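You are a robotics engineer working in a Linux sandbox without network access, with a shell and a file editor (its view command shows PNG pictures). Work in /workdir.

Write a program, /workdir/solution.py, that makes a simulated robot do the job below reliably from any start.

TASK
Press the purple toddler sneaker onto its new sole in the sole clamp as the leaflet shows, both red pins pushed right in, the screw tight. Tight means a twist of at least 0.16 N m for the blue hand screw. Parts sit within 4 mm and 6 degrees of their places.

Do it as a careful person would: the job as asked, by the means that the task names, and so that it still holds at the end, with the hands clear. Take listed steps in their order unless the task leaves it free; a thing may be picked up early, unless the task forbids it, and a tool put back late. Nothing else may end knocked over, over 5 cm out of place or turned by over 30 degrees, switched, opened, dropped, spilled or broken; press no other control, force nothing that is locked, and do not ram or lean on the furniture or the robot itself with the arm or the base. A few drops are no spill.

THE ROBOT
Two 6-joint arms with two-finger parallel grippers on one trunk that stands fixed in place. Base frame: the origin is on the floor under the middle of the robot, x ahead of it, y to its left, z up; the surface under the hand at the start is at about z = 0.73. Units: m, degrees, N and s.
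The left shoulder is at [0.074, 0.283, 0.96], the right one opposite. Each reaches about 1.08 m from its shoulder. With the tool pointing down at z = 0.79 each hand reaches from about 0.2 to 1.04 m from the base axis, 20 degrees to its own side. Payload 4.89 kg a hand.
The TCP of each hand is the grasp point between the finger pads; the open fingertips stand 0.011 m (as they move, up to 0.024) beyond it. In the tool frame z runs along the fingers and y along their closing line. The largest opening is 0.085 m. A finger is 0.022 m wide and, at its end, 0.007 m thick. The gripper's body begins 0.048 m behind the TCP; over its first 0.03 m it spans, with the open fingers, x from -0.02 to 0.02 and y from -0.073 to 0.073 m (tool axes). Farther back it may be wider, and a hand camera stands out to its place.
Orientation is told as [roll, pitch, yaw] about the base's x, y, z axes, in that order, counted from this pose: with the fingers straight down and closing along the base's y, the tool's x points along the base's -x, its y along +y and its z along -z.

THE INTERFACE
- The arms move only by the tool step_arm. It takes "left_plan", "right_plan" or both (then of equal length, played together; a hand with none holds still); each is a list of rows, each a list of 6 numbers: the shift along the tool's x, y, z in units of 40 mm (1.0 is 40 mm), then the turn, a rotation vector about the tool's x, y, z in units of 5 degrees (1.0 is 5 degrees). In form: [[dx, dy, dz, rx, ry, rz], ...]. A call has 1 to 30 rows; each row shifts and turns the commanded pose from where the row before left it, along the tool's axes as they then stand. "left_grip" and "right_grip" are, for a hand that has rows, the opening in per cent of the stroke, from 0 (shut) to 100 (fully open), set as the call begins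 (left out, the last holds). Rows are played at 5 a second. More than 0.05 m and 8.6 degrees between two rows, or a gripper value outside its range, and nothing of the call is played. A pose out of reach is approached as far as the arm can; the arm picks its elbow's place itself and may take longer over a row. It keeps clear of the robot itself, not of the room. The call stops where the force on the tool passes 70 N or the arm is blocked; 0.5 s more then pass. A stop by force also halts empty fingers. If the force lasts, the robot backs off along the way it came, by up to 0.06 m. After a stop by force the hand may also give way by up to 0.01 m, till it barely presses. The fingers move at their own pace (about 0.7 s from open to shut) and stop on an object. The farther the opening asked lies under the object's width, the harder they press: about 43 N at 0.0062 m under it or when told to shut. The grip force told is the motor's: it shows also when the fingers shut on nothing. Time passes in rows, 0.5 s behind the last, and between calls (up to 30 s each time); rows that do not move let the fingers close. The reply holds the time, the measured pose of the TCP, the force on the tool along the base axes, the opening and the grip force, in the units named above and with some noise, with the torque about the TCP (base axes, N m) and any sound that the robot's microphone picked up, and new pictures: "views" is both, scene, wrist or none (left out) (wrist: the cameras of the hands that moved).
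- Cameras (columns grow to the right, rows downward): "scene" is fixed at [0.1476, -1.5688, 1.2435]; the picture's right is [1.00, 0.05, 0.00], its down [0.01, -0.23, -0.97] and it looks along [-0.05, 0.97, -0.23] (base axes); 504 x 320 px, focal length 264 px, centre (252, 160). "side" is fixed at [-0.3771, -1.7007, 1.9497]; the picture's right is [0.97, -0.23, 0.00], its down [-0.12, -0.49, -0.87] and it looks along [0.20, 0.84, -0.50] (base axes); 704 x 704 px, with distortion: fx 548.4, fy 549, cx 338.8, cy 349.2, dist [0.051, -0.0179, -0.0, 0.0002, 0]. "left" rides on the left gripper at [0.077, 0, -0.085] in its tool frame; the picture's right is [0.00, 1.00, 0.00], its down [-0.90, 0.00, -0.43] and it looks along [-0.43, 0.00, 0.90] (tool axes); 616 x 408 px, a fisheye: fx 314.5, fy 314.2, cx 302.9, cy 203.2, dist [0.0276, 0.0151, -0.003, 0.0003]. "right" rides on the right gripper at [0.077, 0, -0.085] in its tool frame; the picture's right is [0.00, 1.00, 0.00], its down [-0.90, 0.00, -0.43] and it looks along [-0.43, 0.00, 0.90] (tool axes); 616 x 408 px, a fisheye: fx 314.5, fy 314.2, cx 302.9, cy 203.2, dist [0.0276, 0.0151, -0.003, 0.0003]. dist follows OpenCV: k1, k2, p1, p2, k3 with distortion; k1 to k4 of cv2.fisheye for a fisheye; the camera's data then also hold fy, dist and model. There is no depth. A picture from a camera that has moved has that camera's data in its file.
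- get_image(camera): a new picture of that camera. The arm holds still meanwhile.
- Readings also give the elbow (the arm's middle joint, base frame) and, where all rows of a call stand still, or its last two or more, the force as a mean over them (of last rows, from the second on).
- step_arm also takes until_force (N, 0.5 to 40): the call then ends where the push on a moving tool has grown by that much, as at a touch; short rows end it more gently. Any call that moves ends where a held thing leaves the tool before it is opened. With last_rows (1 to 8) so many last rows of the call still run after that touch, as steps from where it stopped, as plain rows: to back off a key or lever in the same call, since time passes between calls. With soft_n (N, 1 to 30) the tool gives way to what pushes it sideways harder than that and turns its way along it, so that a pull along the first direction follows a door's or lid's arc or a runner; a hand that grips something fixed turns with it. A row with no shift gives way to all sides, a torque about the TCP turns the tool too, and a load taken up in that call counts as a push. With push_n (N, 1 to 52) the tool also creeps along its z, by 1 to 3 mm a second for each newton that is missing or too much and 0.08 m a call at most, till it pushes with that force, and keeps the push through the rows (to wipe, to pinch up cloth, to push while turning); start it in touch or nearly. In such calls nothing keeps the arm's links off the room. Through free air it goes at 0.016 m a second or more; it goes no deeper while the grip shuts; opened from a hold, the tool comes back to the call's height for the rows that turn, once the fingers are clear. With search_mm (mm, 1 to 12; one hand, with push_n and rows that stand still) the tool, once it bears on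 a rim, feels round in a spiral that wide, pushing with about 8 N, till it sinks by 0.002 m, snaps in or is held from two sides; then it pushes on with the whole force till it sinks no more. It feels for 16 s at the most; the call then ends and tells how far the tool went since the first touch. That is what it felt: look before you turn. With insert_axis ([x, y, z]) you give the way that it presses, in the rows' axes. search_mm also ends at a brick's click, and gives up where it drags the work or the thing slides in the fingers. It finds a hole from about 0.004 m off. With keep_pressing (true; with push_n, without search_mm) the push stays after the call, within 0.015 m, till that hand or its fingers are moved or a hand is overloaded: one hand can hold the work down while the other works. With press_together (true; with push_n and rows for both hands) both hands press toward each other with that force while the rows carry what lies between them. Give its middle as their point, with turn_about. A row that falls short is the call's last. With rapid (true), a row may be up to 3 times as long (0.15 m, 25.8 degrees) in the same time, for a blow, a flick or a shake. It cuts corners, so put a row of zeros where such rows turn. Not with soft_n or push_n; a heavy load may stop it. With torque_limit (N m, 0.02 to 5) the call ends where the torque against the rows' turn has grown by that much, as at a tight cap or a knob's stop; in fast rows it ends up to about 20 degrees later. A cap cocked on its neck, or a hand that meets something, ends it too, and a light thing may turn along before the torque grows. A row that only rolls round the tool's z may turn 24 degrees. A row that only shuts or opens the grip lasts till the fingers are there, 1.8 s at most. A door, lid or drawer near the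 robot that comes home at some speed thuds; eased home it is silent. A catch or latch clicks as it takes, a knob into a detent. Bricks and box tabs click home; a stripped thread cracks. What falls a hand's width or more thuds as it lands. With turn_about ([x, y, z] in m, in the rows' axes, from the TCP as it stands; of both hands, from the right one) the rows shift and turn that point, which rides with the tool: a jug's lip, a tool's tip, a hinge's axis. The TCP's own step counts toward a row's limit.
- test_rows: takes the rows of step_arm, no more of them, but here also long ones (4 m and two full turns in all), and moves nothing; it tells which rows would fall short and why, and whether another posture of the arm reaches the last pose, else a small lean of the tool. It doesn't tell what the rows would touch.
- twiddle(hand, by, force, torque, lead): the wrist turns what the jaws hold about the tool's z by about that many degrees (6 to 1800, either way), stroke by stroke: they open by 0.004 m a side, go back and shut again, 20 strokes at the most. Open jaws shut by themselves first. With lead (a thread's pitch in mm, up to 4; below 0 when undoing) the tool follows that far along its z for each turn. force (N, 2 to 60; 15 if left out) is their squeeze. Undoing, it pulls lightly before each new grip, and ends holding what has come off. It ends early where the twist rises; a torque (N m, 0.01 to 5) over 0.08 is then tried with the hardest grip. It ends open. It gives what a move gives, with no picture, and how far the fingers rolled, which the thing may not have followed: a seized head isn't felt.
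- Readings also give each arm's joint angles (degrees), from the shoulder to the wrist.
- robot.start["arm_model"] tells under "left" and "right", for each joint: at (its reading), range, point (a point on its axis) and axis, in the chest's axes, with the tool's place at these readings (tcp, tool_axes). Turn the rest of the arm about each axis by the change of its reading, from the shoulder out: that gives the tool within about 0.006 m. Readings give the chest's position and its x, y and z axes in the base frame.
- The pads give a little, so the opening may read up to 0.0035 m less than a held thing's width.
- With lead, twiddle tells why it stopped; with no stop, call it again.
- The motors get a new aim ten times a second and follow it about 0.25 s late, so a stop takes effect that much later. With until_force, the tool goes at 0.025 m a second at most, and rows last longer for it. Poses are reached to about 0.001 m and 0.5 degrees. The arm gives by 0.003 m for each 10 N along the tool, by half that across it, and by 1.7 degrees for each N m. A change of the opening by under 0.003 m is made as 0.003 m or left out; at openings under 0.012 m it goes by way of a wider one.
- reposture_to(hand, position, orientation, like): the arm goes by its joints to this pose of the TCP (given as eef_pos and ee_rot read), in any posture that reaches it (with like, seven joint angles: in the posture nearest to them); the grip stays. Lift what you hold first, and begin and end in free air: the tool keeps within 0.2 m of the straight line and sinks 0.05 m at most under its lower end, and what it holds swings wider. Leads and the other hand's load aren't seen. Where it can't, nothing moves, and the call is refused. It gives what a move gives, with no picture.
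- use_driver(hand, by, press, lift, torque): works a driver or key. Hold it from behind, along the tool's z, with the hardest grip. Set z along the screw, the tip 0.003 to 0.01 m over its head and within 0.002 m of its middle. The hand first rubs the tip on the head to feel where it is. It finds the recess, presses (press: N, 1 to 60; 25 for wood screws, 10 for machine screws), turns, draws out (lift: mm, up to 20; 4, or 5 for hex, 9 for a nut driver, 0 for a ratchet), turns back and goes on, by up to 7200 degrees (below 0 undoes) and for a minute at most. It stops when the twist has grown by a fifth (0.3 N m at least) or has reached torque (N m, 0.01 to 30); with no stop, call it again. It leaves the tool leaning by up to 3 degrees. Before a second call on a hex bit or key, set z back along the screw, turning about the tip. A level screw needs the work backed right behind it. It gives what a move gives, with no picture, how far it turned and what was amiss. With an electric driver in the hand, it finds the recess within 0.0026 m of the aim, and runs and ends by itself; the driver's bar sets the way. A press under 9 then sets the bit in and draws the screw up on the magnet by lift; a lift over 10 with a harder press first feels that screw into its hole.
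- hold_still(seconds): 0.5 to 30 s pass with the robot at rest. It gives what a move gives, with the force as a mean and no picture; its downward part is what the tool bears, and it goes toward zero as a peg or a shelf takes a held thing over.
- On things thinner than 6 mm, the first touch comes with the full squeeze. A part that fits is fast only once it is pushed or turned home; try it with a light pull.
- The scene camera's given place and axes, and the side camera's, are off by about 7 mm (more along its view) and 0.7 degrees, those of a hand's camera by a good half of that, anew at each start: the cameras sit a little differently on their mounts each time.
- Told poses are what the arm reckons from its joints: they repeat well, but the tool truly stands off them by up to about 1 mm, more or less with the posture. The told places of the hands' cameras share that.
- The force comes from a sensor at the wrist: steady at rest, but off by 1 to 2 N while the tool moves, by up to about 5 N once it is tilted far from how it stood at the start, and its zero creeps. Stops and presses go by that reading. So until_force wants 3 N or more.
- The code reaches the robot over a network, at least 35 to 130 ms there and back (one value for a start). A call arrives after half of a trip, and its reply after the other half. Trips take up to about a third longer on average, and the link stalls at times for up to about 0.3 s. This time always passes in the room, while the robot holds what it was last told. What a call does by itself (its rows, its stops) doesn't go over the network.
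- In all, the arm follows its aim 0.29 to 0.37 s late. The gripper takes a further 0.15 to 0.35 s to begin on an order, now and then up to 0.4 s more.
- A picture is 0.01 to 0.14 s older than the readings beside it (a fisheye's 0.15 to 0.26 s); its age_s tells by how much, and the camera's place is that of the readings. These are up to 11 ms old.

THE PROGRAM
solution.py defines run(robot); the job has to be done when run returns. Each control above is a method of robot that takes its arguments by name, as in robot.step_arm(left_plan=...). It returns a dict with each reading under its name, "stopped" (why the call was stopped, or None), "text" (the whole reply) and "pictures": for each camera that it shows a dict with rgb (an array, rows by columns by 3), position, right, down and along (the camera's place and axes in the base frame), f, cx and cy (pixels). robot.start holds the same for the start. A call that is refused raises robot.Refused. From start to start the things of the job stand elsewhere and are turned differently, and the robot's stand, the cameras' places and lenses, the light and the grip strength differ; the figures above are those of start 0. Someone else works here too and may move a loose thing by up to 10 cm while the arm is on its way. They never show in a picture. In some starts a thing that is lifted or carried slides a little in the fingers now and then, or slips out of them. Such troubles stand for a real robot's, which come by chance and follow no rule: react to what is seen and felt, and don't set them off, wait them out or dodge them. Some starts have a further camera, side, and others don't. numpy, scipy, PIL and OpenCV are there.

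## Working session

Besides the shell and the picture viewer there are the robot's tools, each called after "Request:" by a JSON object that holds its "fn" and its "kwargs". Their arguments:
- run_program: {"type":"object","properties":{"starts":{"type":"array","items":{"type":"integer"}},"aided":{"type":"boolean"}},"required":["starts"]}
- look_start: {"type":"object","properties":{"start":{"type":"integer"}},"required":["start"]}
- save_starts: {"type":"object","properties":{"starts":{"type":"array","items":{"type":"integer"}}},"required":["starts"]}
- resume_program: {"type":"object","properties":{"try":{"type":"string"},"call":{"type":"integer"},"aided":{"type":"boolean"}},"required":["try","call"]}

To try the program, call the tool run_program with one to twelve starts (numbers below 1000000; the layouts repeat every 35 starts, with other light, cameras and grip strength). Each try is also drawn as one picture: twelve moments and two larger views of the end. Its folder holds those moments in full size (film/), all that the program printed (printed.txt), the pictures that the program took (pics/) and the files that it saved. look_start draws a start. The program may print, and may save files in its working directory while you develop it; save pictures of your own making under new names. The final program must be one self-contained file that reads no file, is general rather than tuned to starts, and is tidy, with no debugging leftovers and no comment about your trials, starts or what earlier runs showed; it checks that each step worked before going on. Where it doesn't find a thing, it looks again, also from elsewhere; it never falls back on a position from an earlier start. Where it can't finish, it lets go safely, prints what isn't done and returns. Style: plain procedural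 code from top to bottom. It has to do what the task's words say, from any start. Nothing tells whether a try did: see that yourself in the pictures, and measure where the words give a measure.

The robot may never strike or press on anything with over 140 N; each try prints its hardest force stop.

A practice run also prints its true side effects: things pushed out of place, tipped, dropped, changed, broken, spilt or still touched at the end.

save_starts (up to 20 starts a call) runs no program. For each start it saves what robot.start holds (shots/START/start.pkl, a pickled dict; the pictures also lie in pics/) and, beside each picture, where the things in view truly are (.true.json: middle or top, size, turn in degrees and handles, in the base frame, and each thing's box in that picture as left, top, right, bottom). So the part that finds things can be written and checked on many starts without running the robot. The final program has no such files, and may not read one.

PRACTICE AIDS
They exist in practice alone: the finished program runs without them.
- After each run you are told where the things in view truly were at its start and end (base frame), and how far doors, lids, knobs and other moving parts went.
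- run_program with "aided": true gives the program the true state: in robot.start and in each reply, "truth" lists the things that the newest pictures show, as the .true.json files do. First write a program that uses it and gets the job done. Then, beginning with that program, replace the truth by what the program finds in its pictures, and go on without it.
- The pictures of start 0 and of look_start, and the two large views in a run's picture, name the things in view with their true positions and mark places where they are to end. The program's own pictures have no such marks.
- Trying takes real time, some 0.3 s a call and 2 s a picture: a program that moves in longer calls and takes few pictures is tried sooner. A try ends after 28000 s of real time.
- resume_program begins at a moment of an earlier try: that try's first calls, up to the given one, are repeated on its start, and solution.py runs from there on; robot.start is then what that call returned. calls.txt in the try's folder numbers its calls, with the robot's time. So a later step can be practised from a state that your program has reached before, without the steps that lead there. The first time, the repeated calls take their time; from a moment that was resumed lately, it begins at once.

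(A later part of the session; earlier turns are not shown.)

View /workdir/v/a.png

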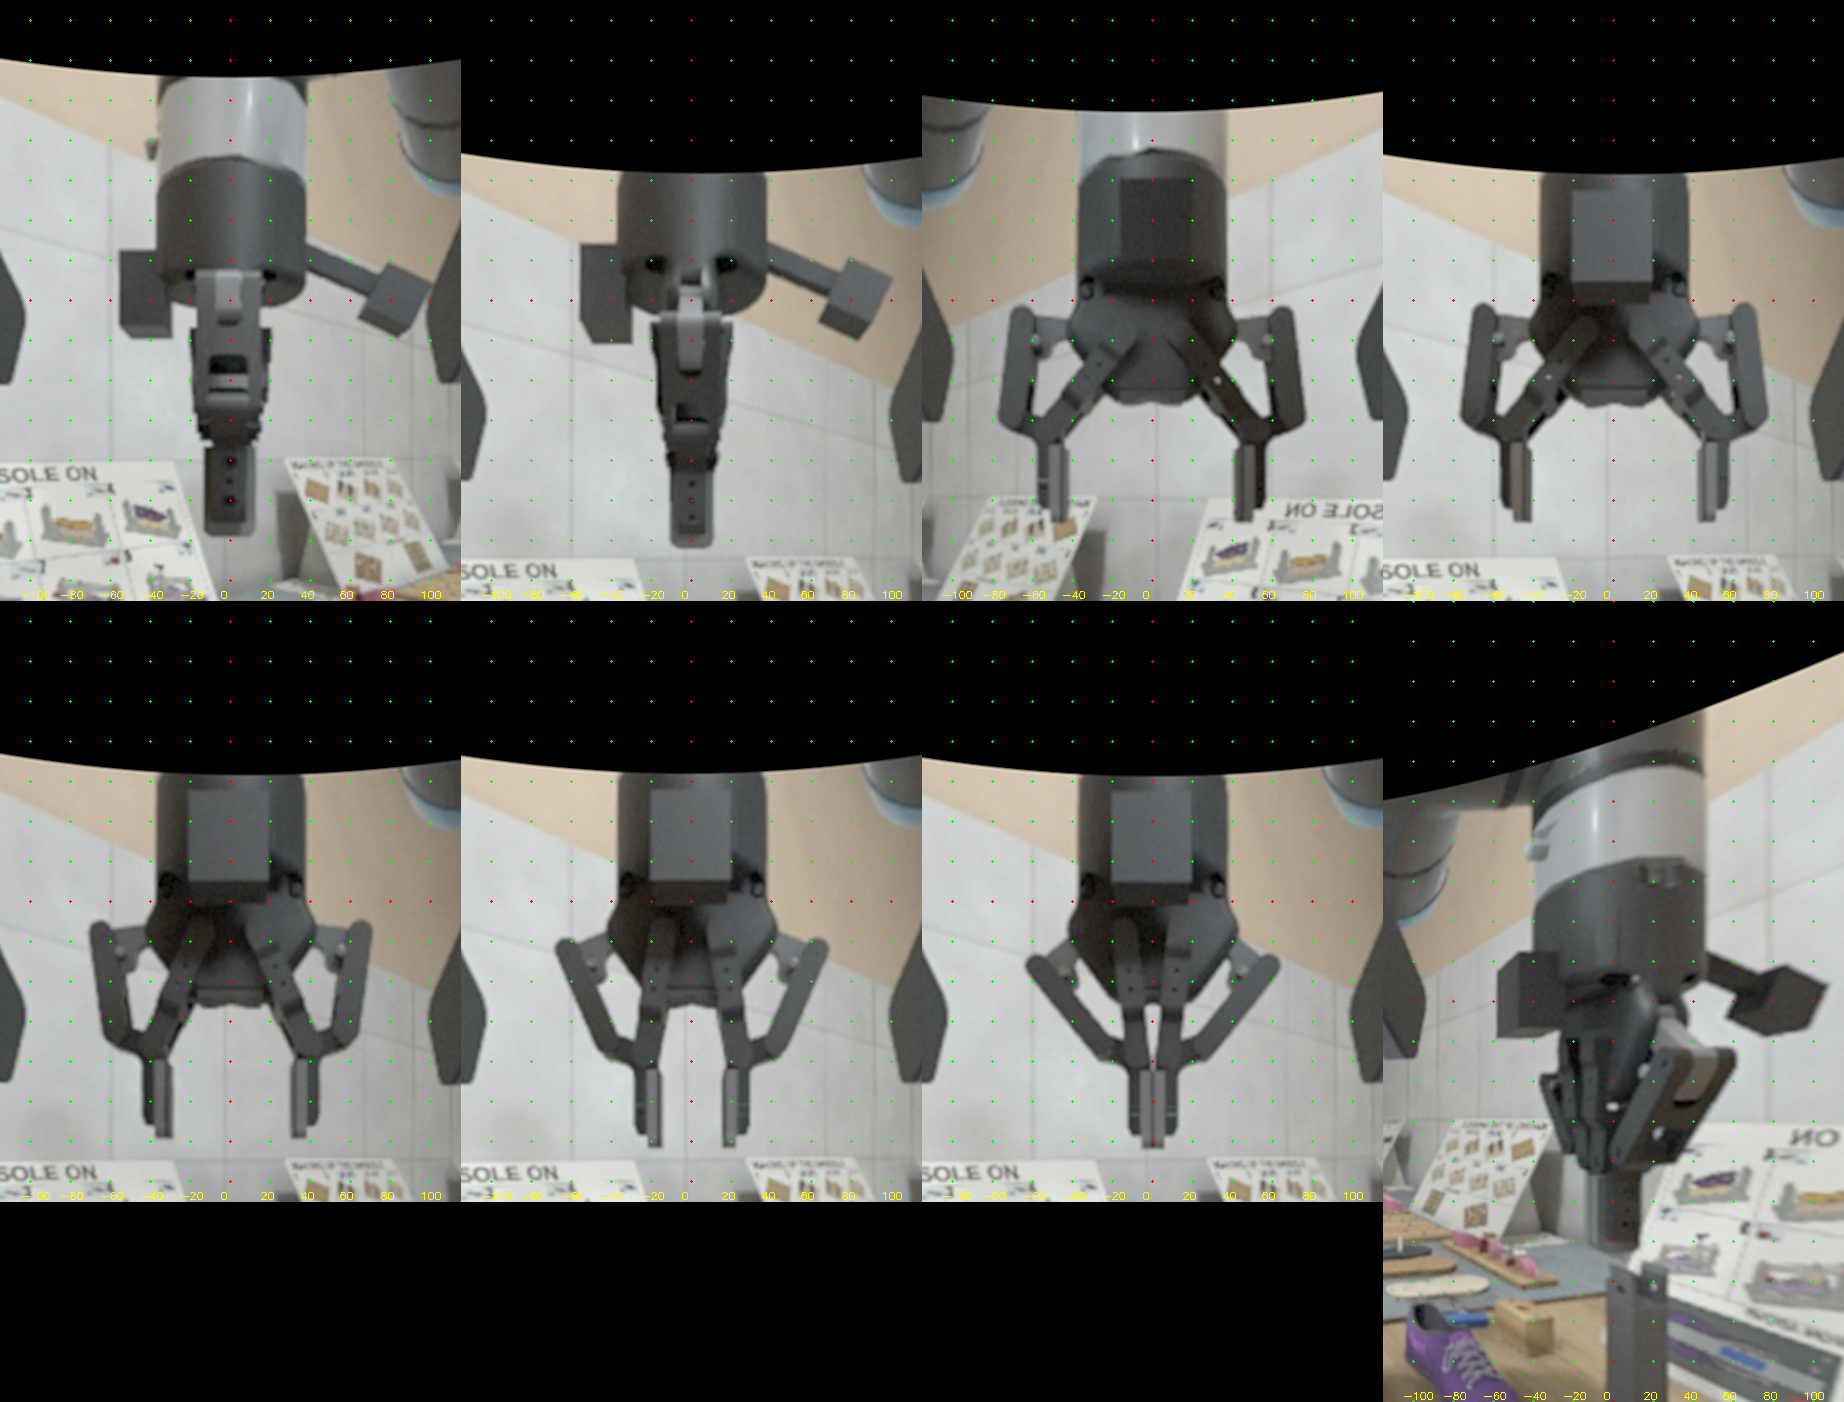

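```bash
mkdir -p /workdir/src; cd /workdir/src; cat > 00_head.py <<'E'
"""Presses the sneaker onto its sole: pad, sole, sneaker, block, beam, two pins, hand screw.

Lengths are in millimetres and angles in degrees; a pose is a 4 x 4 matrix in the base frame.
"""
import itertools

import cv2
import numpy as np
from scipy.interpolate import CubicSpline
from scipy.optimize import least_squares
from scipy.spatial.transform import Rotation

HANDS = ("left", "right")
SIDE = {"left": 1.0, "right": -1.0}
OPEN = 85.0

state = {}  # the robot, its newest readings, the calibration and the bench's height
world = {}  # the pose of each thing as it was last seen


class Setback(Exception):
    """A step did not work; it may be tried again after a new look."""


# ---------------------------------------------------------------- poses

def shift(x=0.0, y=0.0, z=0.0):
    pose = np.eye(4)
    pose[:3, 3] = x, y, z
    return pose


def turn(x=0.0, y=0.0, z=0.0):
    pose = np.eye(4)
    pose[:3, :3] = cv2.Rodrigues(np.radians([float(x), float(y), float(z)]))[0]
    return pose


def inverse(pose):
    out = np.eye(4)
    out[:3, :3] = pose[:3, :3].T
    out[:3, 3] = -pose[:3, 3] @ pose[:3, :3]
    return out


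def apply(pose, points):
    return np.asarray(points, float) @ pose[:3, :3].T + pose[:3, 3]


def rotvec(pose):
    return Rotation.from_matrix(pose[:3, :3]).as_rotvec(degrees=True)


def length(vectors):
    return np.linalg.norm(vectors, axis=-1)


def unit(vectors):
    return vectors / (length(vectors)[..., None] + 1e-12)


def nudged(pose, move, spin=(0, 0, 0)):
    """The pose shifted along the base's axes and turned about them at its own origin."""
    out = turn(*spin) @ pose
    out[:3, 3] = pose[:3, 3] + move
    return out


def apart(a, b):
    """Distance and angle between two poses."""
    return length(a[:3, 3] - b[:3, 3]), length(rotvec(inverse(a) @ b))


def between(a, b, share):
    return nudged(a, share * (b[:3, 3] - a[:3, 3]), share * rotvec(b @ inverse(a)))


def pointing_down(x, y, z, yaw=0.0, lean=0.0):
    """A tool pose whose fingers point down, then lean away from the robot."""
    return shift(x, y, z) @ turn(y=-lean) @ turn(z=yaw) @ turn(y=180)


E
cat > 10_arm.py <<'E'
# ---------------------------------------------------------------- the arms

def measure_arm(start, hand):
    """Base point and link lengths of an arm, from the robot's own model."""
    model = start["arm_model"][hand]
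    point, axis = 1000 * np.array(model["point"]), np.array(model["axis"])
    return {"base": point[0] + 1000 * np.array(start["chest position"]),
            "upper": length(np.cross(point[3] - point[1], axis[1])),
            "fore": length(np.cross(point[4] - point[3], axis[1])),
            "offset": (point[5] - point[0]) @ axis[1],
            "wrist": abs((point[6] - point[5]) @ axis[5]),
            "tool": abs((1000 * np.array(model["tcp"]) - point[5]) @ axis[6])}


def joints_for(hand, pose, bend=12.0):
    """Joint angles for a tool pose, elbow up and bent by at least that much, or None."""
    arm, sign = state["arm"][hand], -SIDE[hand]
    wrist = pose[:3, 3] - arm["tool"] * pose[:3, 2] - arm["base"]
    radius = np.hypot(wrist[0], wrist[1])
    if radius < 330:
        return None
    pan = np.arctan2(wrist[1], wrist[0]) - np.arcsin(arm["offset"] / radius)
    ahead, left = np.array([np.cos(pan), np.sin(pan), 0]), np.array([-np.sin(pan), np.cos(pan), 0])
    link = unit(np.array([0, 0, pose[:3, 2] @ ahead]) - pose[2, 2] * ahead)
    end = wrist - arm["wrist"] * link
    cosine = ((end @ ahead) ** 2 + end[2] ** 2 - arm["upper"] ** 2 - arm["fore"] ** 2) / (2 * arm["upper"] * arm["fore"])
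    if abs(cosine) > 1:
        return None
    elbow = np.arccos(cosine)
    lift = np.arctan2(end @ ahead, end[2]) - np.arctan2(arm["fore"] * np.sin(elbow), arm["upper"] + arm["fore"] * cosine)
    joints = np.degrees([sign * pan, lift, elbow, lift + elbow + np.arctan2(link[2], link @ ahead),
                         np.arccos(np.clip(sign * pose[:3, 2] @ left, -1, 1)),
                         sign * np.arctan2(link @ pose[:3, 1], -link @ pose[:3, 0])])
    inside = (joints > [-60, -40, bend, 10, 28, -172]) & (joints < [70, 105, 150, 255, 152, 172])
    return joints if inside.all() else None


def links_at(hand, joints):
    """The tool's pose, and the elbow and the three wrist joints as points."""
    arm, sign = state["arm"][hand], -SIDE[hand]
    elbow = shift(*arm["base"]) @ turn(z=sign * joints[0]) @ turn(y=joints[1]) @ shift(z=arm["upper"])
    first = elbow @ turn(y=joints[2]) @ shift(z=arm["fore"])
    second = first @ shift(y=arm["offset"]) @ turn(y=-joints[3])
    third = second @ shift(x=arm["wrist"]) @ turn(x=sign * (90 - joints[4]))
    tool = third @ turn(y=180) @ turn(z=sign * joints[5]) @ shift(z=arm["tool"])
    return tool, np.array([pose[:3, 3] for pose in (elbow, first, second, third)])


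def joints_now(hand):
    return np.delete(state["reply"][hand + "_joint angles"], 2)


def tool_now(hand):
    """The pose of the point between the fingers."""
    pose = shift(*1000 * np.array(state["reply"][hand + "_eef_pos"]))
    pose[:3, :3] = Rotation.from_euler("xyz", state["reply"][hand + "_ee_rot"], degrees=True).as_matrix()
    return pose @ turn(y=180) @ state["fingers"][hand]


def opening(hand):
    return 1000 * state["reply"][hand + "_gripper_width"]


def force(hand):
    reply = state["reply"]
    return np.array(reply.get(hand + "_mean force", reply[hand + "_ft_force"]))


def play(hand, poses, width=None, rest=0, **options):
    """Takes the tool through these poses, one row each, and then rests for some rows."""
    rows, last = [], tool_now(hand)
    for pose in poses:
        step = inverse(last) @ pose
        rows.append(np.r_[step[:3, 3] / 40, rotvec(step) / 5].tolist())
        last = pose
    rows += [[0.0] * 6] * rest
    if width is not None:
        options[hand + "_grip"] = float(np.clip(100 * width / OPEN, 0, 100))
    for first in range(0, len(rows), 30):
        state["reply"] = state["robot"].step_arm(**{hand + "_plan": rows[first:first + 30]}, **options)
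        if state["reply"]["stopped"]:
            break
    return state["reply"]["stopped"]


def straight(a, b, pace):
    """Poses on the straight way from a to b, at most that many millimetres apart."""
    distance, angle = apart(a, b)
    count = int(max(distance / pace, angle / min(pace, 7.0))) + 1
    return [between(a, b, (i + 1) / count) for i in range(count)]


def swing(hand, stops, pace):
    """Poses on the way through these joint angles, with a soft start and end."""
    dense = [links_at(hand, a + (b - a) * share)[0]
             for a, b in zip(stops, stops[1:]) for share in np.linspace(0, 1, int(abs(b - a).max() * 4) + 2)]
    steps = np.array([apart(a, b) for a, b in zip(dense, dense[1:])])
    gone = np.r_[0, np.cumsum(np.maximum(steps[:, 0] / pace, steps[:, 1] / 7.5))]
    count = int(gone[-1]) + 3
    speed = np.minimum(1, np.minimum(np.arange(1, count + 1), np.arange(count, 0, -1)) / 3)
    marks = np.searchsorted(gone, gone[-1] * np.cumsum(speed) / speed.sum() - 1e-9)
    return [dense[i] for i in marks]


E
cat > ../dev/m.py <<'E'
import pickle
SURVEY = [(700, 270, 250, 0, -12), (780, 60, 250, 0, 8), (800, 280, 240, 80, 0), (950, 280, 240, 0, 22),
          (820, 230, 240, -80, 0), (940, 280, 230, -150, 22), (700, 200, 200, -150, 0)]
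def run(robot):
    state.update(robot=robot, reply=robot.start, arm={h: measure_arm(robot.start, h) for h in HANDS}, fingers={h: np.eye(4) for h in HANDS})
    log=[(h, tool_now(h), opening(h), robot.start['pictures'][h]) for h in HANDS]; tr=list(robot.start.get('truth',[]))
    def go(h,T):
        q=joints_for(h,T)
        if q is None: print('unreachable',T); return
        play(h, swing(h,[joints_now(h),q],35), rest=1)
        e=apart(tool_now(h),T)
        if e[0]>3 or state['reply']['stopped']: print(e,state['reply']['text'])
    for h in HANDS: go(h,pointing_down(560,SIDE[h]*420,1020))
    for h in HANDS:
        for x,y,z,yaw,lean in SURVEY:
            go(h,pointing_down(x,SIDE[h]*y,730+z,-SIDE[h]*yaw,lean))
            r=robot.get_image(camera=h); tr+=r.get('truth',[])
            log.append((h,tool_now(h),opening(h),r['pictures'][h]))
        if h=='left': go(h,pointing_down(560,SIDE[h]*420,1020))
    pickle.dump((log,tr),open('log.pkl','wb'))
E
cd ..; cat src/00* src/10* dev/m.py > solution.py; python3 - <<'E'
import pickle
exec(open('solution.py').read())
s=pickle.load(open('shots/0/start.pkl','rb'))
state.update(reply=s, arm={h: measure_arm(s, h) for h in HANDS}, fingers={h: np.eye(4) for h in HANDS})
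for h in HANDS:
    print(joints_now(h),joints_for(h,tool_now(h)),apart(links_at(h,joints_now(h))[0],tool_now(h)))
    for x,y,z,yaw,lean in SURVEY:
        T=pointing_down(x,SIDE[h]*y,730+z,-SIDE[h]*yaw,lean); q=joints_for(h,T); print(q.round(),np.round(apart(links_at(h,q)[0],T),3))
E
df -h /workdir
```

```text
[-5.9 15.2 83.5 98.7 90.  -6. ] [-5.92060728 15.17897241 83.52267502 98.70164742 90.         -6.02060728] (np.float64(0.2410472596822152), np.float64(8.376336973410719e-15))
[ 1. 30. 73. 91. 90.  1.] [0. 0.]
[ 18.  41.  60. 109.  92.  18.] [0. 0.]
[  0.  37.  65. 103.  90. -80.] [0. 0.]
[  0.  50.  52. 124.  90.   0.] [0. 0.]
[ 4. 42. 57. 99. 90. 84.] [0. 0.]
[  0.  48.  56. 126.  90. 150.] [0. 0.]
[  8.  29.  85. 114.  90. 158.] [0. 0.]
[11.5  8.1 82.  90.1 90.  11.5] [11.48372241  8.05220336 82.07936329 90.13156665 90.         11.48372241] (np.float64(0.38773790176444595), np.float64(9.076006564207706e-15))
[ 1. 30. 73. 91. 90.  1.] [0. 0.]
[ 18.  41.  60. 108.  92.  18.] [0. 0.]
[  0.  37.  65. 103.  90. -80.] [0. 0.]
[  0.  50.  52. 124.  90.   0.] [0. 0.]
[ 4. 42. 57. 99. 90. 84.] [0. 0.]
[  0.  48.  56. 126.  90. 150.] [0. 0.]
[  8.  29.  85. 114.  90. 158.] [0. 0.]
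Filesystem      Size  Used Avail Use% Mounted on
/dev/vda        252G  1.8G   80G   3% /
```

Request:
{"fn": "run_program", "kwargs": {"starts": [0,1,2,4,5,7,9,10,12,15,24,31], "aided": true}}

```text
start 0: the program ran to its end; ended at 58 s after 31 calls; force stops 0; side effects: none; picture: runs/006_start0/film.png
truly, at the start (base frame, m): shaped foam pad middle [0.736, 0.336, 0.735], turned -34.0 degrees; small white sole middle [0.852, 0.179, 0.735], turned -10.0 degrees; purple toddler sneaker middle [0.768, -0.228, 0.758], turned 8.0 degrees; wooden pressing block middle [0.718, -0.328, 0.765], turned -111.0 degrees; cross beam middle [0.729, -0.028, 0.745], turned -89.0 degrees; red lock pin middle [0.782, 0.077, 0.739], turned 10.0 degrees; red lock pin middle [0.651, -0.078, 0.739], turned 152.0 degrees; blue hand screw middle [0.797, -0.335, 0.742], turned 92.0 degrees; small polishing brush middle [0.74, 0.465, 0.741], turned 0.0 degrees; blue kit box right front ear middle [0.702, 0.581, 0.731], turned to -0.0 degrees (shut 90.0, open 0.0); blue kit box right side middle [0.793, 0.581, 0.731], turned to 0.0 degrees (shut 90.0, open 0.0)
truly, at the end (base frame, m): shaped foam pad middle [0.736, 0.336, 0.735], turned -34.0 degrees; small white sole middle [0.852, 0.179, 0.735], turned -10.0 degrees; purple toddler sneaker middle [0.768, -0.228, 0.758], turned 8.0 degrees; wooden pressing block middle [0.718, -0.328, 0.765], turned -111.0 degrees; cross beam middle [0.729, -0.028, 0.745], turned -89.0 degrees; red lock pin middle [0.782, 0.077, 0.739], turned 10.0 degrees; red lock pin middle [0.651, -0.078, 0.739], turned 152.0 degrees; blue hand screw middle [0.797, -0.335, 0.742], turned 92.0 degrees; small polishing brush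 middle [0.74, 0.465, 0.741], turned 0.0 degrees; blue kit box right front ear middle [0.702, 0.581, 0.731], turned to -0.0 degrees (shut 90.0, open 0.0); press leaflet middle [1.059, -0.143, 0.863], turned -86.0 degrees; blue kit box right side middle [0.793, 0.581, 0.731], turned to 0.0 degrees (shut 90.0, open 0.0); left cream footbed middle [0.875, -0.51, 0.734], turned 0.0 degrees; blue kit box inner wall middle [0.653, 0.7, 0.731], turned to 0.0 degrees (shut 90.0, open 0.0); blue kit box wall top middle [0.678, 0.7, 0.731], turned to -0.0 degrees (shut 90.0, open 0.0); blue kit box front wall middle [0.704, 0.7, 0.731], turned to -0.0 degrees (shut 90.0, open 0.0)
truly, parts that move: blue kit box right front ear turns from 90 (shut) to 0 (open) degrees: -0 at the start, -0 to -0 on the way, -0 at the end; blue kit box right side turns from 90 (shut) to 0 (open) degrees: 0 at the start, 0 to 0 on the way, 0 at the end; blue kit box inner wall turns from 90 (shut) to 0 (open) degrees: 0 at the start, 0 to 0 on the way, 0 at the end; blue kit box wall top turns from 90 (shut) to 0 (open) degrees: -0 at the start, -0 to -0 on the way, -0 at the end; blue kit box front wall turns from 90 (shut) to 0 (open) degrees: -0 at the start, -0 to -0 on the way, -0 at the end; blue kit box right back ear turns from 90 (shut) to 0 (open) degrees: 0 at the start, 0 to 0 on the way, 0 at the end; blue kit box right lid wing turns from 90 (shut) to 0 (open) degrees: 0 at the start, 0 to 0 on the way, 0 at the end

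start 1: the program ran to its end; ended at 57 s after 31 calls; force stops 0; side effects: none; picture: runs/006_start1/film.png
truly, at the start (base frame, m): shaped foam pad middle [0.834, 0.317, 0.735], turned 0.0 degrees; small white sole middle [0.829, 0.231, 0.735], turned 2.0 degrees; purple toddler sneaker middle [0.8, -0.175, 0.758], turned 0.0 degrees; wooden pressing block middle [0.698, -0.276, 0.765], turned -17.0 degrees; cross beam middle [0.706, 0.043, 0.745], turned -109.0 degrees; red lock pin middle [0.665, 0.279, 0.739], turned -27.0 degrees; red lock pin middle [0.65, -0.189, 0.739], turned -99.0 degrees; blue hand screw middle [0.96, -0.268, 0.742], turned -49.0 degrees; small polishing brush middle [0.74, 0.515, 0.741], turned 0.0 degrees
truly, at the end (base frame, m): shaped foam pad middle [0.834, 0.317, 0.735], turned 0.0 degrees; small white sole middle [0.829, 0.231, 0.735], turned 2.0 degrees; purple toddler sneaker middle [0.8, -0.175, 0.758], turned 0.0 degrees; wooden pressing block middle [0.698, -0.276, 0.765], turned -17.0 degrees; cross beam middle [0.706, 0.043, 0.745], turned -109.0 degrees; red lock pin middle [0.665, 0.279, 0.739], turned -27.0 degrees; red lock pin middle [0.65, -0.189, 0.739], turned -99.0 degrees; blue hand screw middle [0.96, -0.268, 0.742], turned -49.0 degrees; small polishing brush middle [0.74, 0.515, 0.741], turned 0.0 degrees; left cream footbed middle [0.875, -0.46, 0.734], turned 0.0 degrees; blue kit box right front ear middle [0.702, 0.631, 0.731], turned to -0.0 degrees (shut 90.0, open 0.0); blue kit box right side middle [0.793, 0.631, 0.731], turned to 0.0 degrees (shut 90.0, open 0.0); left cork midsole middle [0.875, -0.558, 0.736], turned 0.0 degrees; blue kit box inner wall middle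 [0.653, 0.75, 0.731], turned to 0.0 degrees (shut 90.0, open 0.0)
truly, parts that move: blue kit box right front ear turns from 90 (shut) to 0 (open) degrees: -0 at the start, -0 to -0 on the way, -0 at the end; blue kit box right side turns from 90 (shut) to 0 (open) degrees: 0 at the start, 0 to 0 on the way, 0 at the end; blue kit box inner wall turns from 90 (shut) to 0 (open) degrees: 0 at the start, 0 to 0 on the way, 0 at the end; blue kit box right back ear turns from 90 (shut) to 0 (open) degrees: 0 at the start, 0 to 0 on the way, 0 at the end; blue kit box right lid wing turns from 90 (shut) to 0 (open) degrees: 0 at the start, 0 to 0 on the way, 0 at the end

start 2: the program ran to its end; ended at 57 s after 31 calls; force stops 0; side effects: none; picture: runs/006_start2/film.png
truly, at the start (base frame, m): shaped foam pad middle [0.653, 0.272, 0.735], turned -88.0 degrees; small white sole middle [0.796, 0.223, 0.735], turned 3.0 degrees; purple toddler sneaker middle [0.764, -0.235, 0.758], turned 11.0 degrees; wooden pressing block middle [0.94, -0.138, 0.765], turned -61.0 degrees; cross beam middle [0.742, -0.037, 0.745], turned -83.0 degrees; red lock pin middle [0.647, 0.099, 0.739], turned -140.0 degrees; red lock pin middle [0.654, -0.098, 0.739], turned -145.0 degrees; blue hand screw middle [0.932, -0.311, 0.742], turned 178.0 degrees
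truly, at the end (base frame, m): shaped foam pad middle [0.653, 0.272, 0.735], turned -88.0 degrees; small white sole middle [0.796, 0.223, 0.735], turned 3.0 degrees; purple toddler sneaker middle [0.764, -0.235, 0.758], turned 11.0 degrees; wooden pressing block middle [0.94, -0.138, 0.765], turned -61.0 degrees; cross beam middle [0.742, -0.037, 0.745], turned -83.0 degrees; red lock pin middle [0.647, 0.099, 0.739], turned -140.0 degrees; red lock pin middle [0.654, -0.098, 0.739], turned -145.0 degrees; blue hand screw middle [0.932, -0.311, 0.742], turned 178.0 degrees; small polishing brush middle [0.74, 0.465, 0.741], turned 0.0 degrees; blue kit box right front ear middle [0.702, 0.581, 0.731], turned to -0.0 degrees (shut 90.0, open 0.0); blue kit box right side middle [0.793, 0.581, 0.731], turned to 0.0 degrees (shut 90.0, open 0.0); left cream footbed middle [0.875, -0.51, 0.734], turned 0.0 degrees; blue kit box inner wall middle [0.653, 0.7, 0.731], turned to 0.0 degrees (shut 90.0, open 0.0); blue kit box wall top middle [0.678, 0.7, 0.731], turned to -0.0 degrees (shut 90.0, open 0.0); blue kit box front wall middle [0.704, 0.7, 0.731], turned to -0.0 degrees (shut 90.0, open 0.0)
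truly, parts that move: blue kit box right front ear turns from 90 (shut) to 0 (open) degrees: -0 at the start, -0 to -0 on the way, -0 at the end; blue kit box right side turns from 90 (shut) to 0 (open) degrees: 0 at the start, 0 to 0 on the way, 0 at the end; blue kit box inner wall turns from 90 (shut) to 0 (open) degrees: 0 at the start, 0 to 0 on the way, 0 at the end; blue kit box wall top turns from 90 (shut) to 0 (open) degrees: -0 at the start, -0 to -0 on the way, -0 at the end; blue kit box front wall turns from 90 (shut) to 0 (open) degrees: -0 at the start, -0 to -0 on the way, -0 at the end; blue kit box right back ear turns from 90 (shut) to 0 (open) degrees: 0 at the start, 0 to 0 on the way, 0 at the end; blue kit box right lid wing turns from 90 (shut) to 0 (open) degrees: 0 at the start, 0 to 0 on the way, 0 at the end

start 4: the program ran to its end; ended at 57 s after 31 calls; force stops 0; side effects: none; picture: runs/006_start4/film.png
truly, at the start (base frame, m): shaped foam pad middle [0.86, 0.323, 0.735], turned 27.0 degrees; small white sole middle [0.838, 0.182, 0.735], turned 13.0 degrees; purple toddler sneaker middle [0.826, -0.303, 0.758], turned -85.0 degrees; wooden pressing block middle [0.767, -0.147, 0.765], turned 128.0 degrees; cross beam middle [0.682, -0.021, 0.745], turned 78.0 degrees; red lock pin middle [0.669, 0.186, 0.739], turned -53.0 degrees; red lock pin middle [0.702, -0.274, 0.739], turned -78.0 degrees; blue hand screw middle [0.955, -0.336, 0.742], turned 116.0 degrees; small polishing brush middle [0.74, 0.465, 0.741], turned 0.0 degrees
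truly, at the end (base frame, m): shaped foam pad middle [0.86, 0.323, 0.735], turned 27.0 degrees; small white sole middle [0.838, 0.182, 0.735], turned 13.0 degrees; purple toddler sneaker middle [0.826, -0.303, 0.758], turned -85.0 degrees; wooden pressing block middle [0.767, -0.147, 0.765], turned 128.0 degrees; cross beam middle [0.682, -0.021, 0.745], turned 78.0 degrees; red lock pin middle [0.669, 0.186, 0.739], turned -53.0 degrees; red lock pin middle [0.702, -0.274, 0.739], turned -78.0 degrees; blue hand screw middle [0.955, -0.336, 0.742], turned 116.0 degrees; small polishing brush middle [0.74, 0.465, 0.741], turned 0.0 degrees; blue kit box right front ear middle [0.702, 0.581, 0.731], turned to -0.0 degrees (shut 90.0, open 0.0); blue kit box right side middle [0.793, 0.581, 0.731], turned to 0.0 degrees (shut 90.0, open 0.0); left cream footbed middle [0.875, -0.51, 0.734], turned 0.0 degrees; blue kit box inner wall middle [0.653, 0.7, 0.731], turned to 0.0 degrees (shut 90.0, open 0.0); blue kit box wall top middle [0.678, 0.7, 0.731], turned to -0.0 degrees (shut 90.0, open 0.0); blue kit box front wall middle [0.704, 0.7, 0.731], turned to -0.0 degrees (shut 90.0, open 0.0)
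truly, parts that move: blue kit box right front ear turns from 90 (shut) to 0 (open) degrees: -0 at the start, -0 to -0 on the way, -0 at the end; blue kit box right side turns from 90 (shut) to 0 (open) degrees: 0 at the start, 0 to 0 on the way, 0 at the end; blue kit box inner wall turns from 90 (shut) to 0 (open) degrees: 0 at the start, 0 to 0 on the way, 0 at the end; blue kit box wall top turns from 90 (shut) to 0 (open) degrees: -0 at the start, -0 to -0 on the way, -0 at the end; blue kit box front wall turns from 90 (shut) to 0 (open) degrees: -0 at the start, -0 to -0 on the way, -0 at the end; blue kit box right back ear turns from 90 (shut) to 0 (open) degrees: 0 at the start, 0 to 0 on the way, 0 at the end; blue kit box right lid wing turns from 90 (shut) to 0 (open) degrees: 0 at the start, 0 to 0 on the way, 0 at the end

start 5: the program ran to its end; ended at 58 s after 31 calls; force stops 0; side effects: none; picture: runs/006_start5/film.png
truly, at the start (base frame, m): shaped foam pad middle [0.768, 0.379, 0.735], turned -47.0 degrees; small white sole middle [0.812, 0.233, 0.735], turned 4.0 degrees; purple toddler sneaker middle [0.806, -0.167, 0.758], turned -4.0 degrees; wooden pressing block middle [0.966, -0.28, 0.765], turned 20.0 degrees; cross beam middle [0.703, 0.041, 0.745], turned -90.0 degrees; red lock pin middle [0.755, 0.096, 0.739], turned -166.0 degrees; red lock pin middle [0.637, -0.013, 0.739], turned 116.0 degrees; blue hand screw middle [0.83, -0.299, 0.742], turned 161.0 degrees
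truly, at the end (base frame, m): shaped foam pad middle [0.768, 0.379, 0.735], turned -47.0 degrees; small white sole middle [0.812, 0.233, 0.735], turned 4.0 degrees; purple toddler sneaker middle [0.806, -0.167, 0.758], turned -4.0 degrees; wooden pressing block middle [0.966, -0.28, 0.765], turned 20.0 degrees; cross beam middle [0.703, 0.041, 0.745], turned -90.0 degrees; red lock pin middle [0.755, 0.096, 0.739], turned -166.0 degrees; red lock pin middle [0.637, -0.013, 0.739], turned 116.0 degrees; blue hand screw middle [0.83, -0.299, 0.742], turned 161.0 degrees; small polishing brush middle [0.74, 0.515, 0.741], turned 0.0 degrees; left cream footbed middle [0.875, -0.46, 0.734], turned 0.0 degrees; blue kit box right front ear middle [0.702, 0.631, 0.731], turned to -0.0 degrees (shut 90.0, open 0.0); blue kit box right side middle [0.793, 0.631, 0.731], turned to 0.0 degrees (shut 90.0, open 0.0); left cork midsole middle [0.875, -0.558, 0.736], turned 0.0 degrees; blue kit box inner wall middle [0.653, 0.75, 0.731], turned to 0.0 degrees (shut 90.0, open 0.0)
truly, parts that move: blue kit box right front ear turns from 90 (shut) to 0 (open) degrees: -0 at the start, -0 to -0 on the way, -0 at the end; blue kit box right side turns from 90 (shut) to 0 (open) degrees: 0 at the start, 0 to 0 on the way, 0 at the end; blue kit box inner wall turns from 90 (shut) to 0 (open) degrees: 0 at the start, 0 to 0 on the way, 0 at the end; blue kit box right back ear turns from 90 (shut) to 0 (open) degrees: 0 at the start, 0 to 0 on the way, 0 at the end; blue kit box right lid wing turns from 90 (shut) to 0 (open) degrees: 0 at the start, 0 to 0 on the way, 0 at the end

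start 7: the program ran to its end; ended at 58 s after 31 calls; force stops 0; side effects: none; picture: runs/006_start7/film.png
truly, at the start (base frame, m): shaped foam pad middle [0.848, 0.365, 0.735], turned 17.0 degrees; small white sole middle [0.783, 0.191, 0.735], turned 8.0 degrees; purple toddler sneaker middle [0.722, -0.163, 0.758], turned 85.0 degrees; wooden pressing block middle [0.716, -0.299, 0.765], turned 14.0 degrees; cross beam middle [0.96, 0.12, 0.745], turned -99.0 degrees; red lock pin middle [0.736, 0.007, 0.739], turned -113.0 degrees; red lock pin middle [0.632, -0.196, 0.739], turned -151.0 degrees; blue hand screw middle [0.979, -0.31, 0.742], turned -109.0 degrees; small polishing brush middle [0.74, 0.465, 0.741], turned 0.0 degrees; blue kit box right front ear middle [0.702, 0.581, 0.731], turned to -0.0 degrees (shut 90.0, open 0.0)
truly, at the end (base frame, m): shaped foam pad middle [0.848, 0.365, 0.735], turned 17.0 degrees; small white sole middle [0.783, 0.191, 0.735], turned 8.0 degrees; purple toddler sneaker middle [0.722, -0.163, 0.758], turned 85.0 degrees; wooden pressing block middle [0.716, -0.299, 0.765], turned 14.0 degrees; cross beam middle [0.96, 0.12, 0.745], turned -99.0 degrees; red lock pin middle [0.736, 0.007, 0.739], turned -113.0 degrees; red lock pin middle [0.632, -0.196, 0.739], turned -151.0 degrees; blue hand screw middle [0.979, -0.31, 0.742], turned -109.0 degrees; small polishing brush middle [0.74, 0.465, 0.741], turned 0.0 degrees; blue kit box right front ear middle [0.702, 0.581, 0.731], turned to -0.0 degrees (shut 90.0, open 0.0); blue kit box right side middle [0.793, 0.581, 0.731], turned to 0.0 degrees (shut 90.0, open 0.0); left cream footbed middle [0.875, -0.51, 0.734], turned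 0.0 degrees; blue kit box inner wall middle [0.653, 0.7, 0.731], turned to 0.0 degrees (shut 90.0, open 0.0); blue kit box wall top middle [0.678, 0.7, 0.731], turned to -0.0 degrees (shut 90.0, open 0.0); blue kit box front wall middle [0.704, 0.7, 0.731], turned to -0.0 degrees (shut 90.0, open 0.0); press leaflet middle [1.104, -0.039, 0.863], turned -90.0 degrees
truly, parts that move: blue kit box right front ear turns from 90 (shut) to 0 (open) degrees: -0 at the start, -0 to -0 on the way, -0 at the end; blue kit box right side turns from 90 (shut) to 0 (open) degrees: 0 at the start, 0 to 0 on the way, 0 at the end; blue kit box inner wall turns from 90 (shut) to 0 (open) degrees: 0 at the start, 0 to 0 on the way, 0 at the end; blue kit box wall top turns from 90 (shut) to 0 (open) degrees: -0 at the start, -0 to -0 on the way, -0 at the end; blue kit box front wall turns from 90 (shut) to 0 (open) degrees: -0 at the start, -0 to -0 on the way, -0 at the end; blue kit box right back ear turns from 90 (shut) to 0 (open) degrees: 0 at the start, 0 to 0 on the way, 0 at the end; blue kit box right lid wing turns from 90 (shut) to 0 (open) degrees: 0 at the start, 0 to 0 on the way, 0 at the end

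start 9: the program ran to its end; ended at 58 s after 31 calls; force stops 0; side effects: none; picture: runs/006_start9/film.png
truly, at the start (base frame, m): shaped foam pad middle [0.76, 0.336, 0.735], turned 14.0 degrees; small white sole middle [0.791, 0.193, 0.735], turned -1.0 degrees; purple toddler sneaker middle [0.699, -0.256, 0.758], turned -140.0 degrees; wooden pressing block middle [0.885, -0.215, 0.765], turned 111.0 degrees; cross beam middle [0.712, 0.01, 0.745], turned -92.0 degrees; red lock pin middle [0.644, 0.079, 0.739], turned -115.0 degrees; red lock pin middle [0.645, -0.087, 0.739], turned -41.0 degrees; blue hand screw middle [0.831, -0.398, 0.742], turned -177.0 degrees; small polishing brush middle [0.74, 0.465, 0.741], turned 0.0 degrees
truly, at the end (base frame, m): shaped foam pad middle [0.76, 0.336, 0.735], turned 14.0 degrees; small white sole middle [0.791, 0.193, 0.735], turned -1.0 degrees; purple toddler sneaker middle [0.699, -0.256, 0.758], turned -140.0 degrees; wooden pressing block middle [0.885, -0.215, 0.765], turned 111.0 degrees; cross beam middle [0.712, 0.01, 0.745], turned -92.0 degrees; red lock pin middle [0.644, 0.079, 0.739], turned -115.0 degrees; red lock pin middle [0.645, -0.087, 0.739], turned -41.0 degrees; blue hand screw middle [0.831, -0.398, 0.742], turned -177.0 degrees; small polishing brush middle [0.74, 0.465, 0.741], turned 0.0 degrees; blue kit box right front ear middle [0.702, 0.581, 0.731], turned to -0.0 degrees (shut 90.0, open 0.0); blue kit box right side middle [0.793, 0.581, 0.731], turned to 0.0 degrees (shut 90.0, open 0.0); left cream footbed middle [0.875, -0.51, 0.734], turned 0.0 degrees; blue kit box inner wall middle [0.653, 0.7, 0.731], turned to 0.0 degrees (shut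 90.0, open 0.0); blue kit box wall top middle [0.678, 0.7, 0.731], turned to -0.0 degrees (shut 90.0, open 0.0); blue kit box front wall middle [0.704, 0.7, 0.731], turned to -0.0 degrees (shut 90.0, open 0.0)
truly, parts that move: blue kit box right front ear turns from 90 (shut) to 0 (open) degrees: -0 at the start, -0 to -0 on the way, -0 at the end; blue kit box right side turns from 90 (shut) to 0 (open) degrees: 0 at the start, 0 to 0 on the way, 0 at the end; blue kit box inner wall turns from 90 (shut) to 0 (open) degrees: 0 at the start, 0 to 0 on the way, 0 at the end; blue kit box wall top turns from 90 (shut) to 0 (open) degrees: -0 at the start, -0 to -0 on the way, -0 at the end; blue kit box front wall turns from 90 (shut) to 0 (open) degrees: -0 at the start, -0 to -0 on the way, -0 at the end; blue kit box right back ear turns from 90 (shut) to 0 (open) degrees: 0 at the start, 0 to 0 on the way, 0 at the end; blue kit box right lid wing turns from 90 (shut) to 0 (open) degrees: 0 at the start, 0 to 0 on the way, 0 at the end

start 10: the program ran to its end; ended at 58 s after 31 calls; force stops 0; side effects: none; picture: runs/006_start10/film.png
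truly, at the start (base frame, m): shaped foam pad middle [0.746, 0.384, 0.735], turned -179.0 degrees; small white sole middle [0.825, 0.232, 0.735], turned 22.0 degrees; purple toddler sneaker middle [0.795, -0.219, 0.758], turned 0.0 degrees; wooden pressing block middle [0.636, -0.279, 0.765], turned -68.0 degrees; cross beam middle [0.77, -0.029, 0.745], turned -94.0 degrees; red lock pin middle [0.653, 0.159, 0.739], turned -122.0 degrees; red lock pin middle [0.653, -0.106, 0.739], turned -14.0 degrees; blue hand screw middle [0.808, -0.382, 0.742], turned 117.0 degrees; small polishing brush middle [0.74, 0.465, 0.741], turned 0.0 degrees
truly, at the end (base frame, m): shaped foam pad middle [0.746, 0.384, 0.735], turned -179.0 degrees; small white sole middle [0.825, 0.232, 0.735], turned 22.0 degrees; purple toddler sneaker middle [0.795, -0.219, 0.758], turned 0.0 degrees; wooden pressing block middle [0.636, -0.279, 0.765], turned -68.0 degrees; cross beam middle [0.77, -0.029, 0.745], turned -94.0 degrees; red lock pin middle [0.653, 0.159, 0.739], turned -122.0 degrees; red lock pin middle [0.653, -0.106, 0.739], turned -14.0 degrees; blue hand screw middle [0.808, -0.382, 0.742], turned 117.0 degrees; small polishing brush middle [0.74, 0.465, 0.741], turned 0.0 degrees; blue kit box right front ear middle [0.702, 0.581, 0.731], turned to -0.0 degrees (shut 90.0, open 0.0); blue kit box right side middle [0.793, 0.581, 0.731], turned to 0.0 degrees (shut 90.0, open 0.0); left cream footbed middle [0.875, -0.51, 0.734], turned 0.0 degrees; blue kit box inner wall middle [0.653, 0.7, 0.731], turned to 0.0 degrees (shut 90.0, open 0.0); blue kit box wall top middle [0.678, 0.7, 0.731], turned to -0.0 degrees (shut 90.0, open 0.0); blue kit box front wall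 middle [0.704, 0.7, 0.731], turned to -0.0 degrees (shut 90.0, open 0.0); press leaflet middle [1.064, 0.018, 0.863], turned -84.0 degrees
truly, parts that move: blue kit box right front ear turns from 90 (shut) to 0 (open) degrees: -0 at the start, -0 to -0 on the way, -0 at the end; blue kit box right side turns from 90 (shut) to 0 (open) degrees: 0 at the start, 0 to 0 on the way, 0 at the end; blue kit box inner wall turns from 90 (shut) to 0 (open) degrees: 0 at the start, 0 to 0 on the way, 0 at the end; blue kit box wall top turns from 90 (shut) to 0 (open) degrees: -0 at the start, -0 to -0 on the way, -0 at the end; blue kit box front wall turns from 90 (shut) to 0 (open) degrees: -0 at the start, -0 to -0 on the way, -0 at the end; blue kit box right back ear turns from 90 (shut) to 0 (open) degrees: 0 at the start, 0 to 0 on the way, 0 at the end; blue kit box right lid wing turns from 90 (shut) to 0 (open) degrees: 0 at the start, 0 to 0 on the way, 0 at the end

start 12: the program ran to its end; ended at 59 s after 31 calls; force stops 0; side effects: none; picture: runs/006_start12/film.png
truly, at the start (base frame, m): shaped foam pad middle [0.786, 0.343, 0.735], turned -165.0 degrees; small white sole middle [0.884, 0.203, 0.735], turned -159.0 degrees; purple toddler sneaker middle [0.83, -0.221, 0.758], turned 4.0 degrees; wooden pressing block middle [0.684, -0.33, 0.765], turned -78.0 degrees; cross beam middle [0.682, -0.031, 0.745], turned -84.0 degrees; red lock pin middle [0.662, 0.151, 0.739], turned 71.0 degrees; red lock pin middle [0.652, -0.218, 0.739], turned -178.0 degrees; blue hand screw middle [0.997, -0.311, 0.742], turned -121.0 degrees
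truly, at the end (base frame, m): shaped foam pad middle [0.786, 0.343, 0.735], turned -165.0 degrees; small white sole middle [0.884, 0.203, 0.735], turned -159.0 degrees; purple toddler sneaker middle [0.83, -0.221, 0.758], turned 4.0 degrees; wooden pressing block middle [0.684, -0.33, 0.765], turned -78.0 degrees; cross beam middle [0.682, -0.031, 0.745], turned -84.0 degrees; red lock pin middle [0.662, 0.151, 0.739], turned 71.0 degrees; red lock pin middle [0.652, -0.218, 0.739], turned -178.0 degrees; blue hand screw middle [0.997, -0.311, 0.742], turned -121.0 degrees; small polishing brush middle [0.74, 0.465, 0.741], turned 0.0 degrees; blue kit box right front ear middle [0.702, 0.581, 0.731], turned to -0.0 degrees (shut 90.0, open 0.0); blue kit box right side middle [0.793, 0.581, 0.731], turned to 0.0 degrees (shut 90.0, open 0.0); left cream footbed middle [0.875, -0.51, 0.734], turned 0.0 degrees; blue kit box inner wall middle [0.653, 0.7, 0.731], turned to 0.0 degrees (shut 90.0, open 0.0); blue kit box wall top middle [0.678, 0.7, 0.731], turned to -0.0 degrees (shut 90.0, open 0.0); blue kit box front wall middle [0.704, 0.7, 0.731], turned to -0.0 degrees (shut 90.0, open 0.0)
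truly, parts that move: blue kit box right front ear turns from 90 (shut) to 0 (open) degrees: -0 at the start, -0 to -0 on the way, -0 at the end; blue kit box right side turns from 90 (shut) to 0 (open) degrees: 0 at the start, 0 to 0 on the way, 0 at the end; blue kit box inner wall turns from 90 (shut) to 0 (open) degrees: 0 at the start, 0 to 0 on the way, 0 at the end; blue kit box wall top turns from 90 (shut) to 0 (open) degrees: -0 at the start, -0 to -0 on the way, -0 at the end; blue kit box front wall turns from 90 (shut) to 0 (open) degrees: -0 at the start, -0 to -0 on the way, -0 at the end; blue kit box right back ear turns from 90 (shut) to 0 (open) degrees: 0 at the start, 0 to 0 on the way, 0 at the end; blue kit box right lid wing turns from 90 (shut) to 0 (open) degrees: 0 at the start, 0 to 0 on the way, 0 at the end

start 15: the program ran to its end; ended at 58 s after 31 calls; force stops 0; side effects: none; picture: runs/006_start15/film.png
truly, at the start (base frame, m): shaped foam pad middle [0.91, 0.417, 0.735], turned 18.0 degrees; small white sole middle [0.807, 0.174, 0.735], turned 7.0 degrees; purple toddler sneaker middle [0.766, -0.21, 0.758], turned 173.0 degrees; wooden pressing block middle [0.736, -0.313, 0.765], turned -48.0 degrees; cross beam middle [0.808, 0.268, 0.745], turned 174.0 degrees; red lock pin middle [0.646, 0.18, 0.739], turned 3.0 degrees; red lock pin middle [0.7, -0.038, 0.739], turned -142.0 degrees; blue hand screw middle [0.989, -0.143, 0.742], turned 173.0 degrees
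truly, at the end (base frame, m): shaped foam pad middle [0.91, 0.417, 0.735], turned 18.0 degrees; small white sole middle [0.807, 0.174, 0.735], turned 7.0 degrees; purple toddler sneaker middle [0.766, -0.21, 0.758], turned 173.0 degrees; wooden pressing block middle [0.736, -0.313, 0.765], turned -48.0 degrees; cross beam middle [0.808, 0.268, 0.745], turned 174.0 degrees; red lock pin middle [0.646, 0.18, 0.739], turned 3.0 degrees; red lock pin middle [0.7, -0.038, 0.739], turned -142.0 degrees; blue hand screw middle [0.989, -0.143, 0.742], turned 173.0 degrees; small polishing brush middle [0.74, 0.465, 0.741], turned 0.0 degrees; blue kit box right front ear middle [0.702, 0.581, 0.731], turned to -0.0 degrees (shut 90.0, open 0.0); blue kit box right side middle [0.793, 0.581, 0.731], turned to 0.0 degrees (shut 90.0, open 0.0); left cream footbed middle [0.875, -0.51, 0.734], turned 0.0 degrees; blue kit box inner wall middle [0.653, 0.7, 0.731], turned to 0.0 degrees (shut 90.0, open 0.0); blue kit box wall top middle [0.678, 0.7, 0.731], turned to -0.0 degrees (shut 90.0, open 0.0); blue kit box front wall middle [0.704, 0.7, 0.731], turned to -0.0 degrees (shut 90.0, open 0.0)
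truly, parts that move: blue kit box right front ear turns from 90 (shut) to 0 (open) degrees: -0 at the start, -0 to -0 on the way, -0 at the end; blue kit box right side turns from 90 (shut) to 0 (open) degrees: 0 at the start, 0 to 0 on the way, 0 at the end; blue kit box inner wall turns from 90 (shut) to 0 (open) degrees: 0 at the start, 0 to 0 on the way, 0 at the end; blue kit box wall top turns from 90 (shut) to 0 (open) degrees: -0 at the start, -0 to -0 on the way, -0 at the end; blue kit box front wall turns from 90 (shut) to 0 (open) degrees: -0 at the start, -0 to -0 on the way, -0 at the end; blue kit box right back ear turns from 90 (shut) to 0 (open) degrees: 0 at the start, 0 to 0 on the way, 0 at the end; blue kit box right lid wing turns from 90 (shut) to 0 (open) degrees: 0 at the start, 0 to 0 on the way, 0 at the end

start 24: the program ran to its end; ended at 57 s after 31 calls; force stops 0; side effects: none; picture: runs/006_start24/film.png
truly, at the start (base frame, m): shaped foam pad middle [0.788, 0.391, 0.735], turned 131.0 degrees; small white sole middle [0.848, 0.211, 0.735], turned 2.0 degrees; purple toddler sneaker middle [0.773, -0.17, 0.758], turned -7.0 degrees; wooden pressing block middle [0.694, -0.28, 0.765], turned 165.0 degrees; cross beam middle [0.716, 0.028, 0.745], turned -91.0 degrees; red lock pin middle [0.638, 0.319, 0.739], turned -15.0 degrees; red lock pin middle [0.642, -0.199, 0.739], turned -1.0 degrees; blue hand screw middle [0.925, -0.26, 0.766], turned -145.0 degrees
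truly, at the end (base frame, m): shaped foam pad middle [0.788, 0.391, 0.735], turned 131.0 degrees; small white sole middle [0.848, 0.211, 0.735], turned 2.0 degrees; purple toddler sneaker middle [0.773, -0.17, 0.758], turned -7.0 degrees; wooden pressing block middle [0.694, -0.28, 0.765], turned 165.0 degrees; cross beam middle [0.716, 0.028, 0.745], turned -91.0 degrees; red lock pin middle [0.638, 0.319, 0.739], turned -15.0 degrees; red lock pin middle [0.642, -0.199, 0.739], turned -1.0 degrees; blue hand screw middle [0.925, -0.26, 0.766], turned -145.0 degrees; small polishing brush middle [0.74, 0.515, 0.741], turned 0.0 degrees; left cream footbed middle [0.875, -0.46, 0.734], turned 0.0 degrees; blue kit box right front ear middle [0.702, 0.631, 0.731], turned to -0.0 degrees (shut 90.0, open 0.0); blue kit box right side middle [0.793, 0.631, 0.731], turned to 0.0 degrees (shut 90.0, open 0.0); left cork midsole middle [0.875, -0.558, 0.736], turned 0.0 degrees; blue kit box inner wall middle [0.653, 0.75, 0.731], turned to 0.0 degrees (shut 90.0, open 0.0)
truly, parts that move: blue kit box right front ear turns from 90 (shut) to 0 (open) degrees: -0 at the start, -0 to -0 on the way, -0 at the end; blue kit box right side turns from 90 (shut) to 0 (open) degrees: 0 at the start, 0 to 0 on the way, 0 at the end; blue kit box inner wall turns from 90 (shut) to 0 (open) degrees: 0 at the start, 0 to 0 on the way, 0 at the end; blue kit box right back ear turns from 90 (shut) to 0 (open) degrees: 0 at the start, 0 to 0 on the way, 0 at the end; blue kit box right lid wing turns from 90 (shut) to 0 (open) degrees: 0 at the start, 0 to 0 on the way, 0 at the end

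start 31: the program ran to its end; ended at 57 s after 31 calls; force stops 0; side effects: none; picture: runs/006_start31/film.png
truly, at the start (base frame, m): shaped foam pad middle [0.84, 0.301, 0.735], turned 172.0 degrees; small white sole middle [0.833, 0.181, 0.735], turned 1.0 degrees; purple toddler sneaker middle [0.81, -0.23, 0.758], turned 3.0 degrees; wooden pressing block middle [0.718, -0.333, 0.765], turned 140.0 degrees; cross beam middle [0.726, -0.034, 0.745], turned -95.0 degrees; red lock pin middle [0.659, 0.225, 0.739], turned 163.0 degrees; red lock pin middle [0.66, -0.108, 0.739], turned 10.0 degrees; blue hand screw middle [1.027, -0.332, 0.742], turned -167.0 degrees; small polishing brush middle [0.74, 0.465, 0.741], turned 0.0 degrees
truly, at the end (base frame, m): shaped foam pad middle [0.84, 0.301, 0.735], turned 172.0 degrees; small white sole middle [0.833, 0.181, 0.735], turned 1.0 degrees; purple toddler sneaker middle [0.81, -0.23, 0.758], turned 3.0 degrees; wooden pressing block middle [0.718, -0.333, 0.765], turned 140.0 degrees; cross beam middle [0.726, -0.034, 0.745], turned -95.0 degrees; red lock pin middle [0.659, 0.225, 0.739], turned 163.0 degrees; red lock pin middle [0.66, -0.108, 0.739], turned 10.0 degrees; blue hand screw middle [1.027, -0.332, 0.742], turned -167.0 degrees; small polishing brush middle [0.74, 0.465, 0.741], turned 0.0 degrees; blue kit box right front ear middle [0.702, 0.581, 0.731], turned to -0.0 degrees (shut 90.0, open 0.0); blue kit box right side middle [0.793, 0.581, 0.731], turned to 0.0 degrees (shut 90.0, open 0.0); left cream footbed middle [0.875, -0.51, 0.734], turned 0.0 degrees; blue kit box inner wall middle [0.653, 0.7, 0.731], turned to 0.0 degrees (shut 90.0, open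 0.0); blue kit box wall top middle [0.678, 0.7, 0.731], turned to -0.0 degrees (shut 90.0, open 0.0); blue kit box front wall middle [0.704, 0.7, 0.731], turned to -0.0 degrees (shut 90.0, open 0.0)
truly, parts that move: blue kit box right front ear turns from 90 (shut) to 0 (open) degrees: -0 at the start, -0 to -0 on the way, -0 at the end; blue kit box right side turns from 90 (shut) to 0 (open) degrees: 0 at the start, 0 to 0 on the way, 0 at the end; blue kit box inner wall turns from 90 (shut) to 0 (open) degrees: 0 at the start, 0 to 0 on the way, 0 at the end; blue kit box wall top turns from 90 (shut) to 0 (open) degrees: -0 at the start, -0 to -0 on the way, -0 at the end; blue kit box front wall turns from 90 (shut) to 0 (open) degrees: -0 at the start, -0 to -0 on the way, -0 at the end; blue kit box right back ear turns from 90 (shut) to 0 (open) degrees: 0 at the start, 0 to 0 on the way, 0 at the end; blue kit box right lid wing turns from 90 (shut) to 0 (open) degrees: 0 at the start, 0 to 0 on the way, 0 at the end
```

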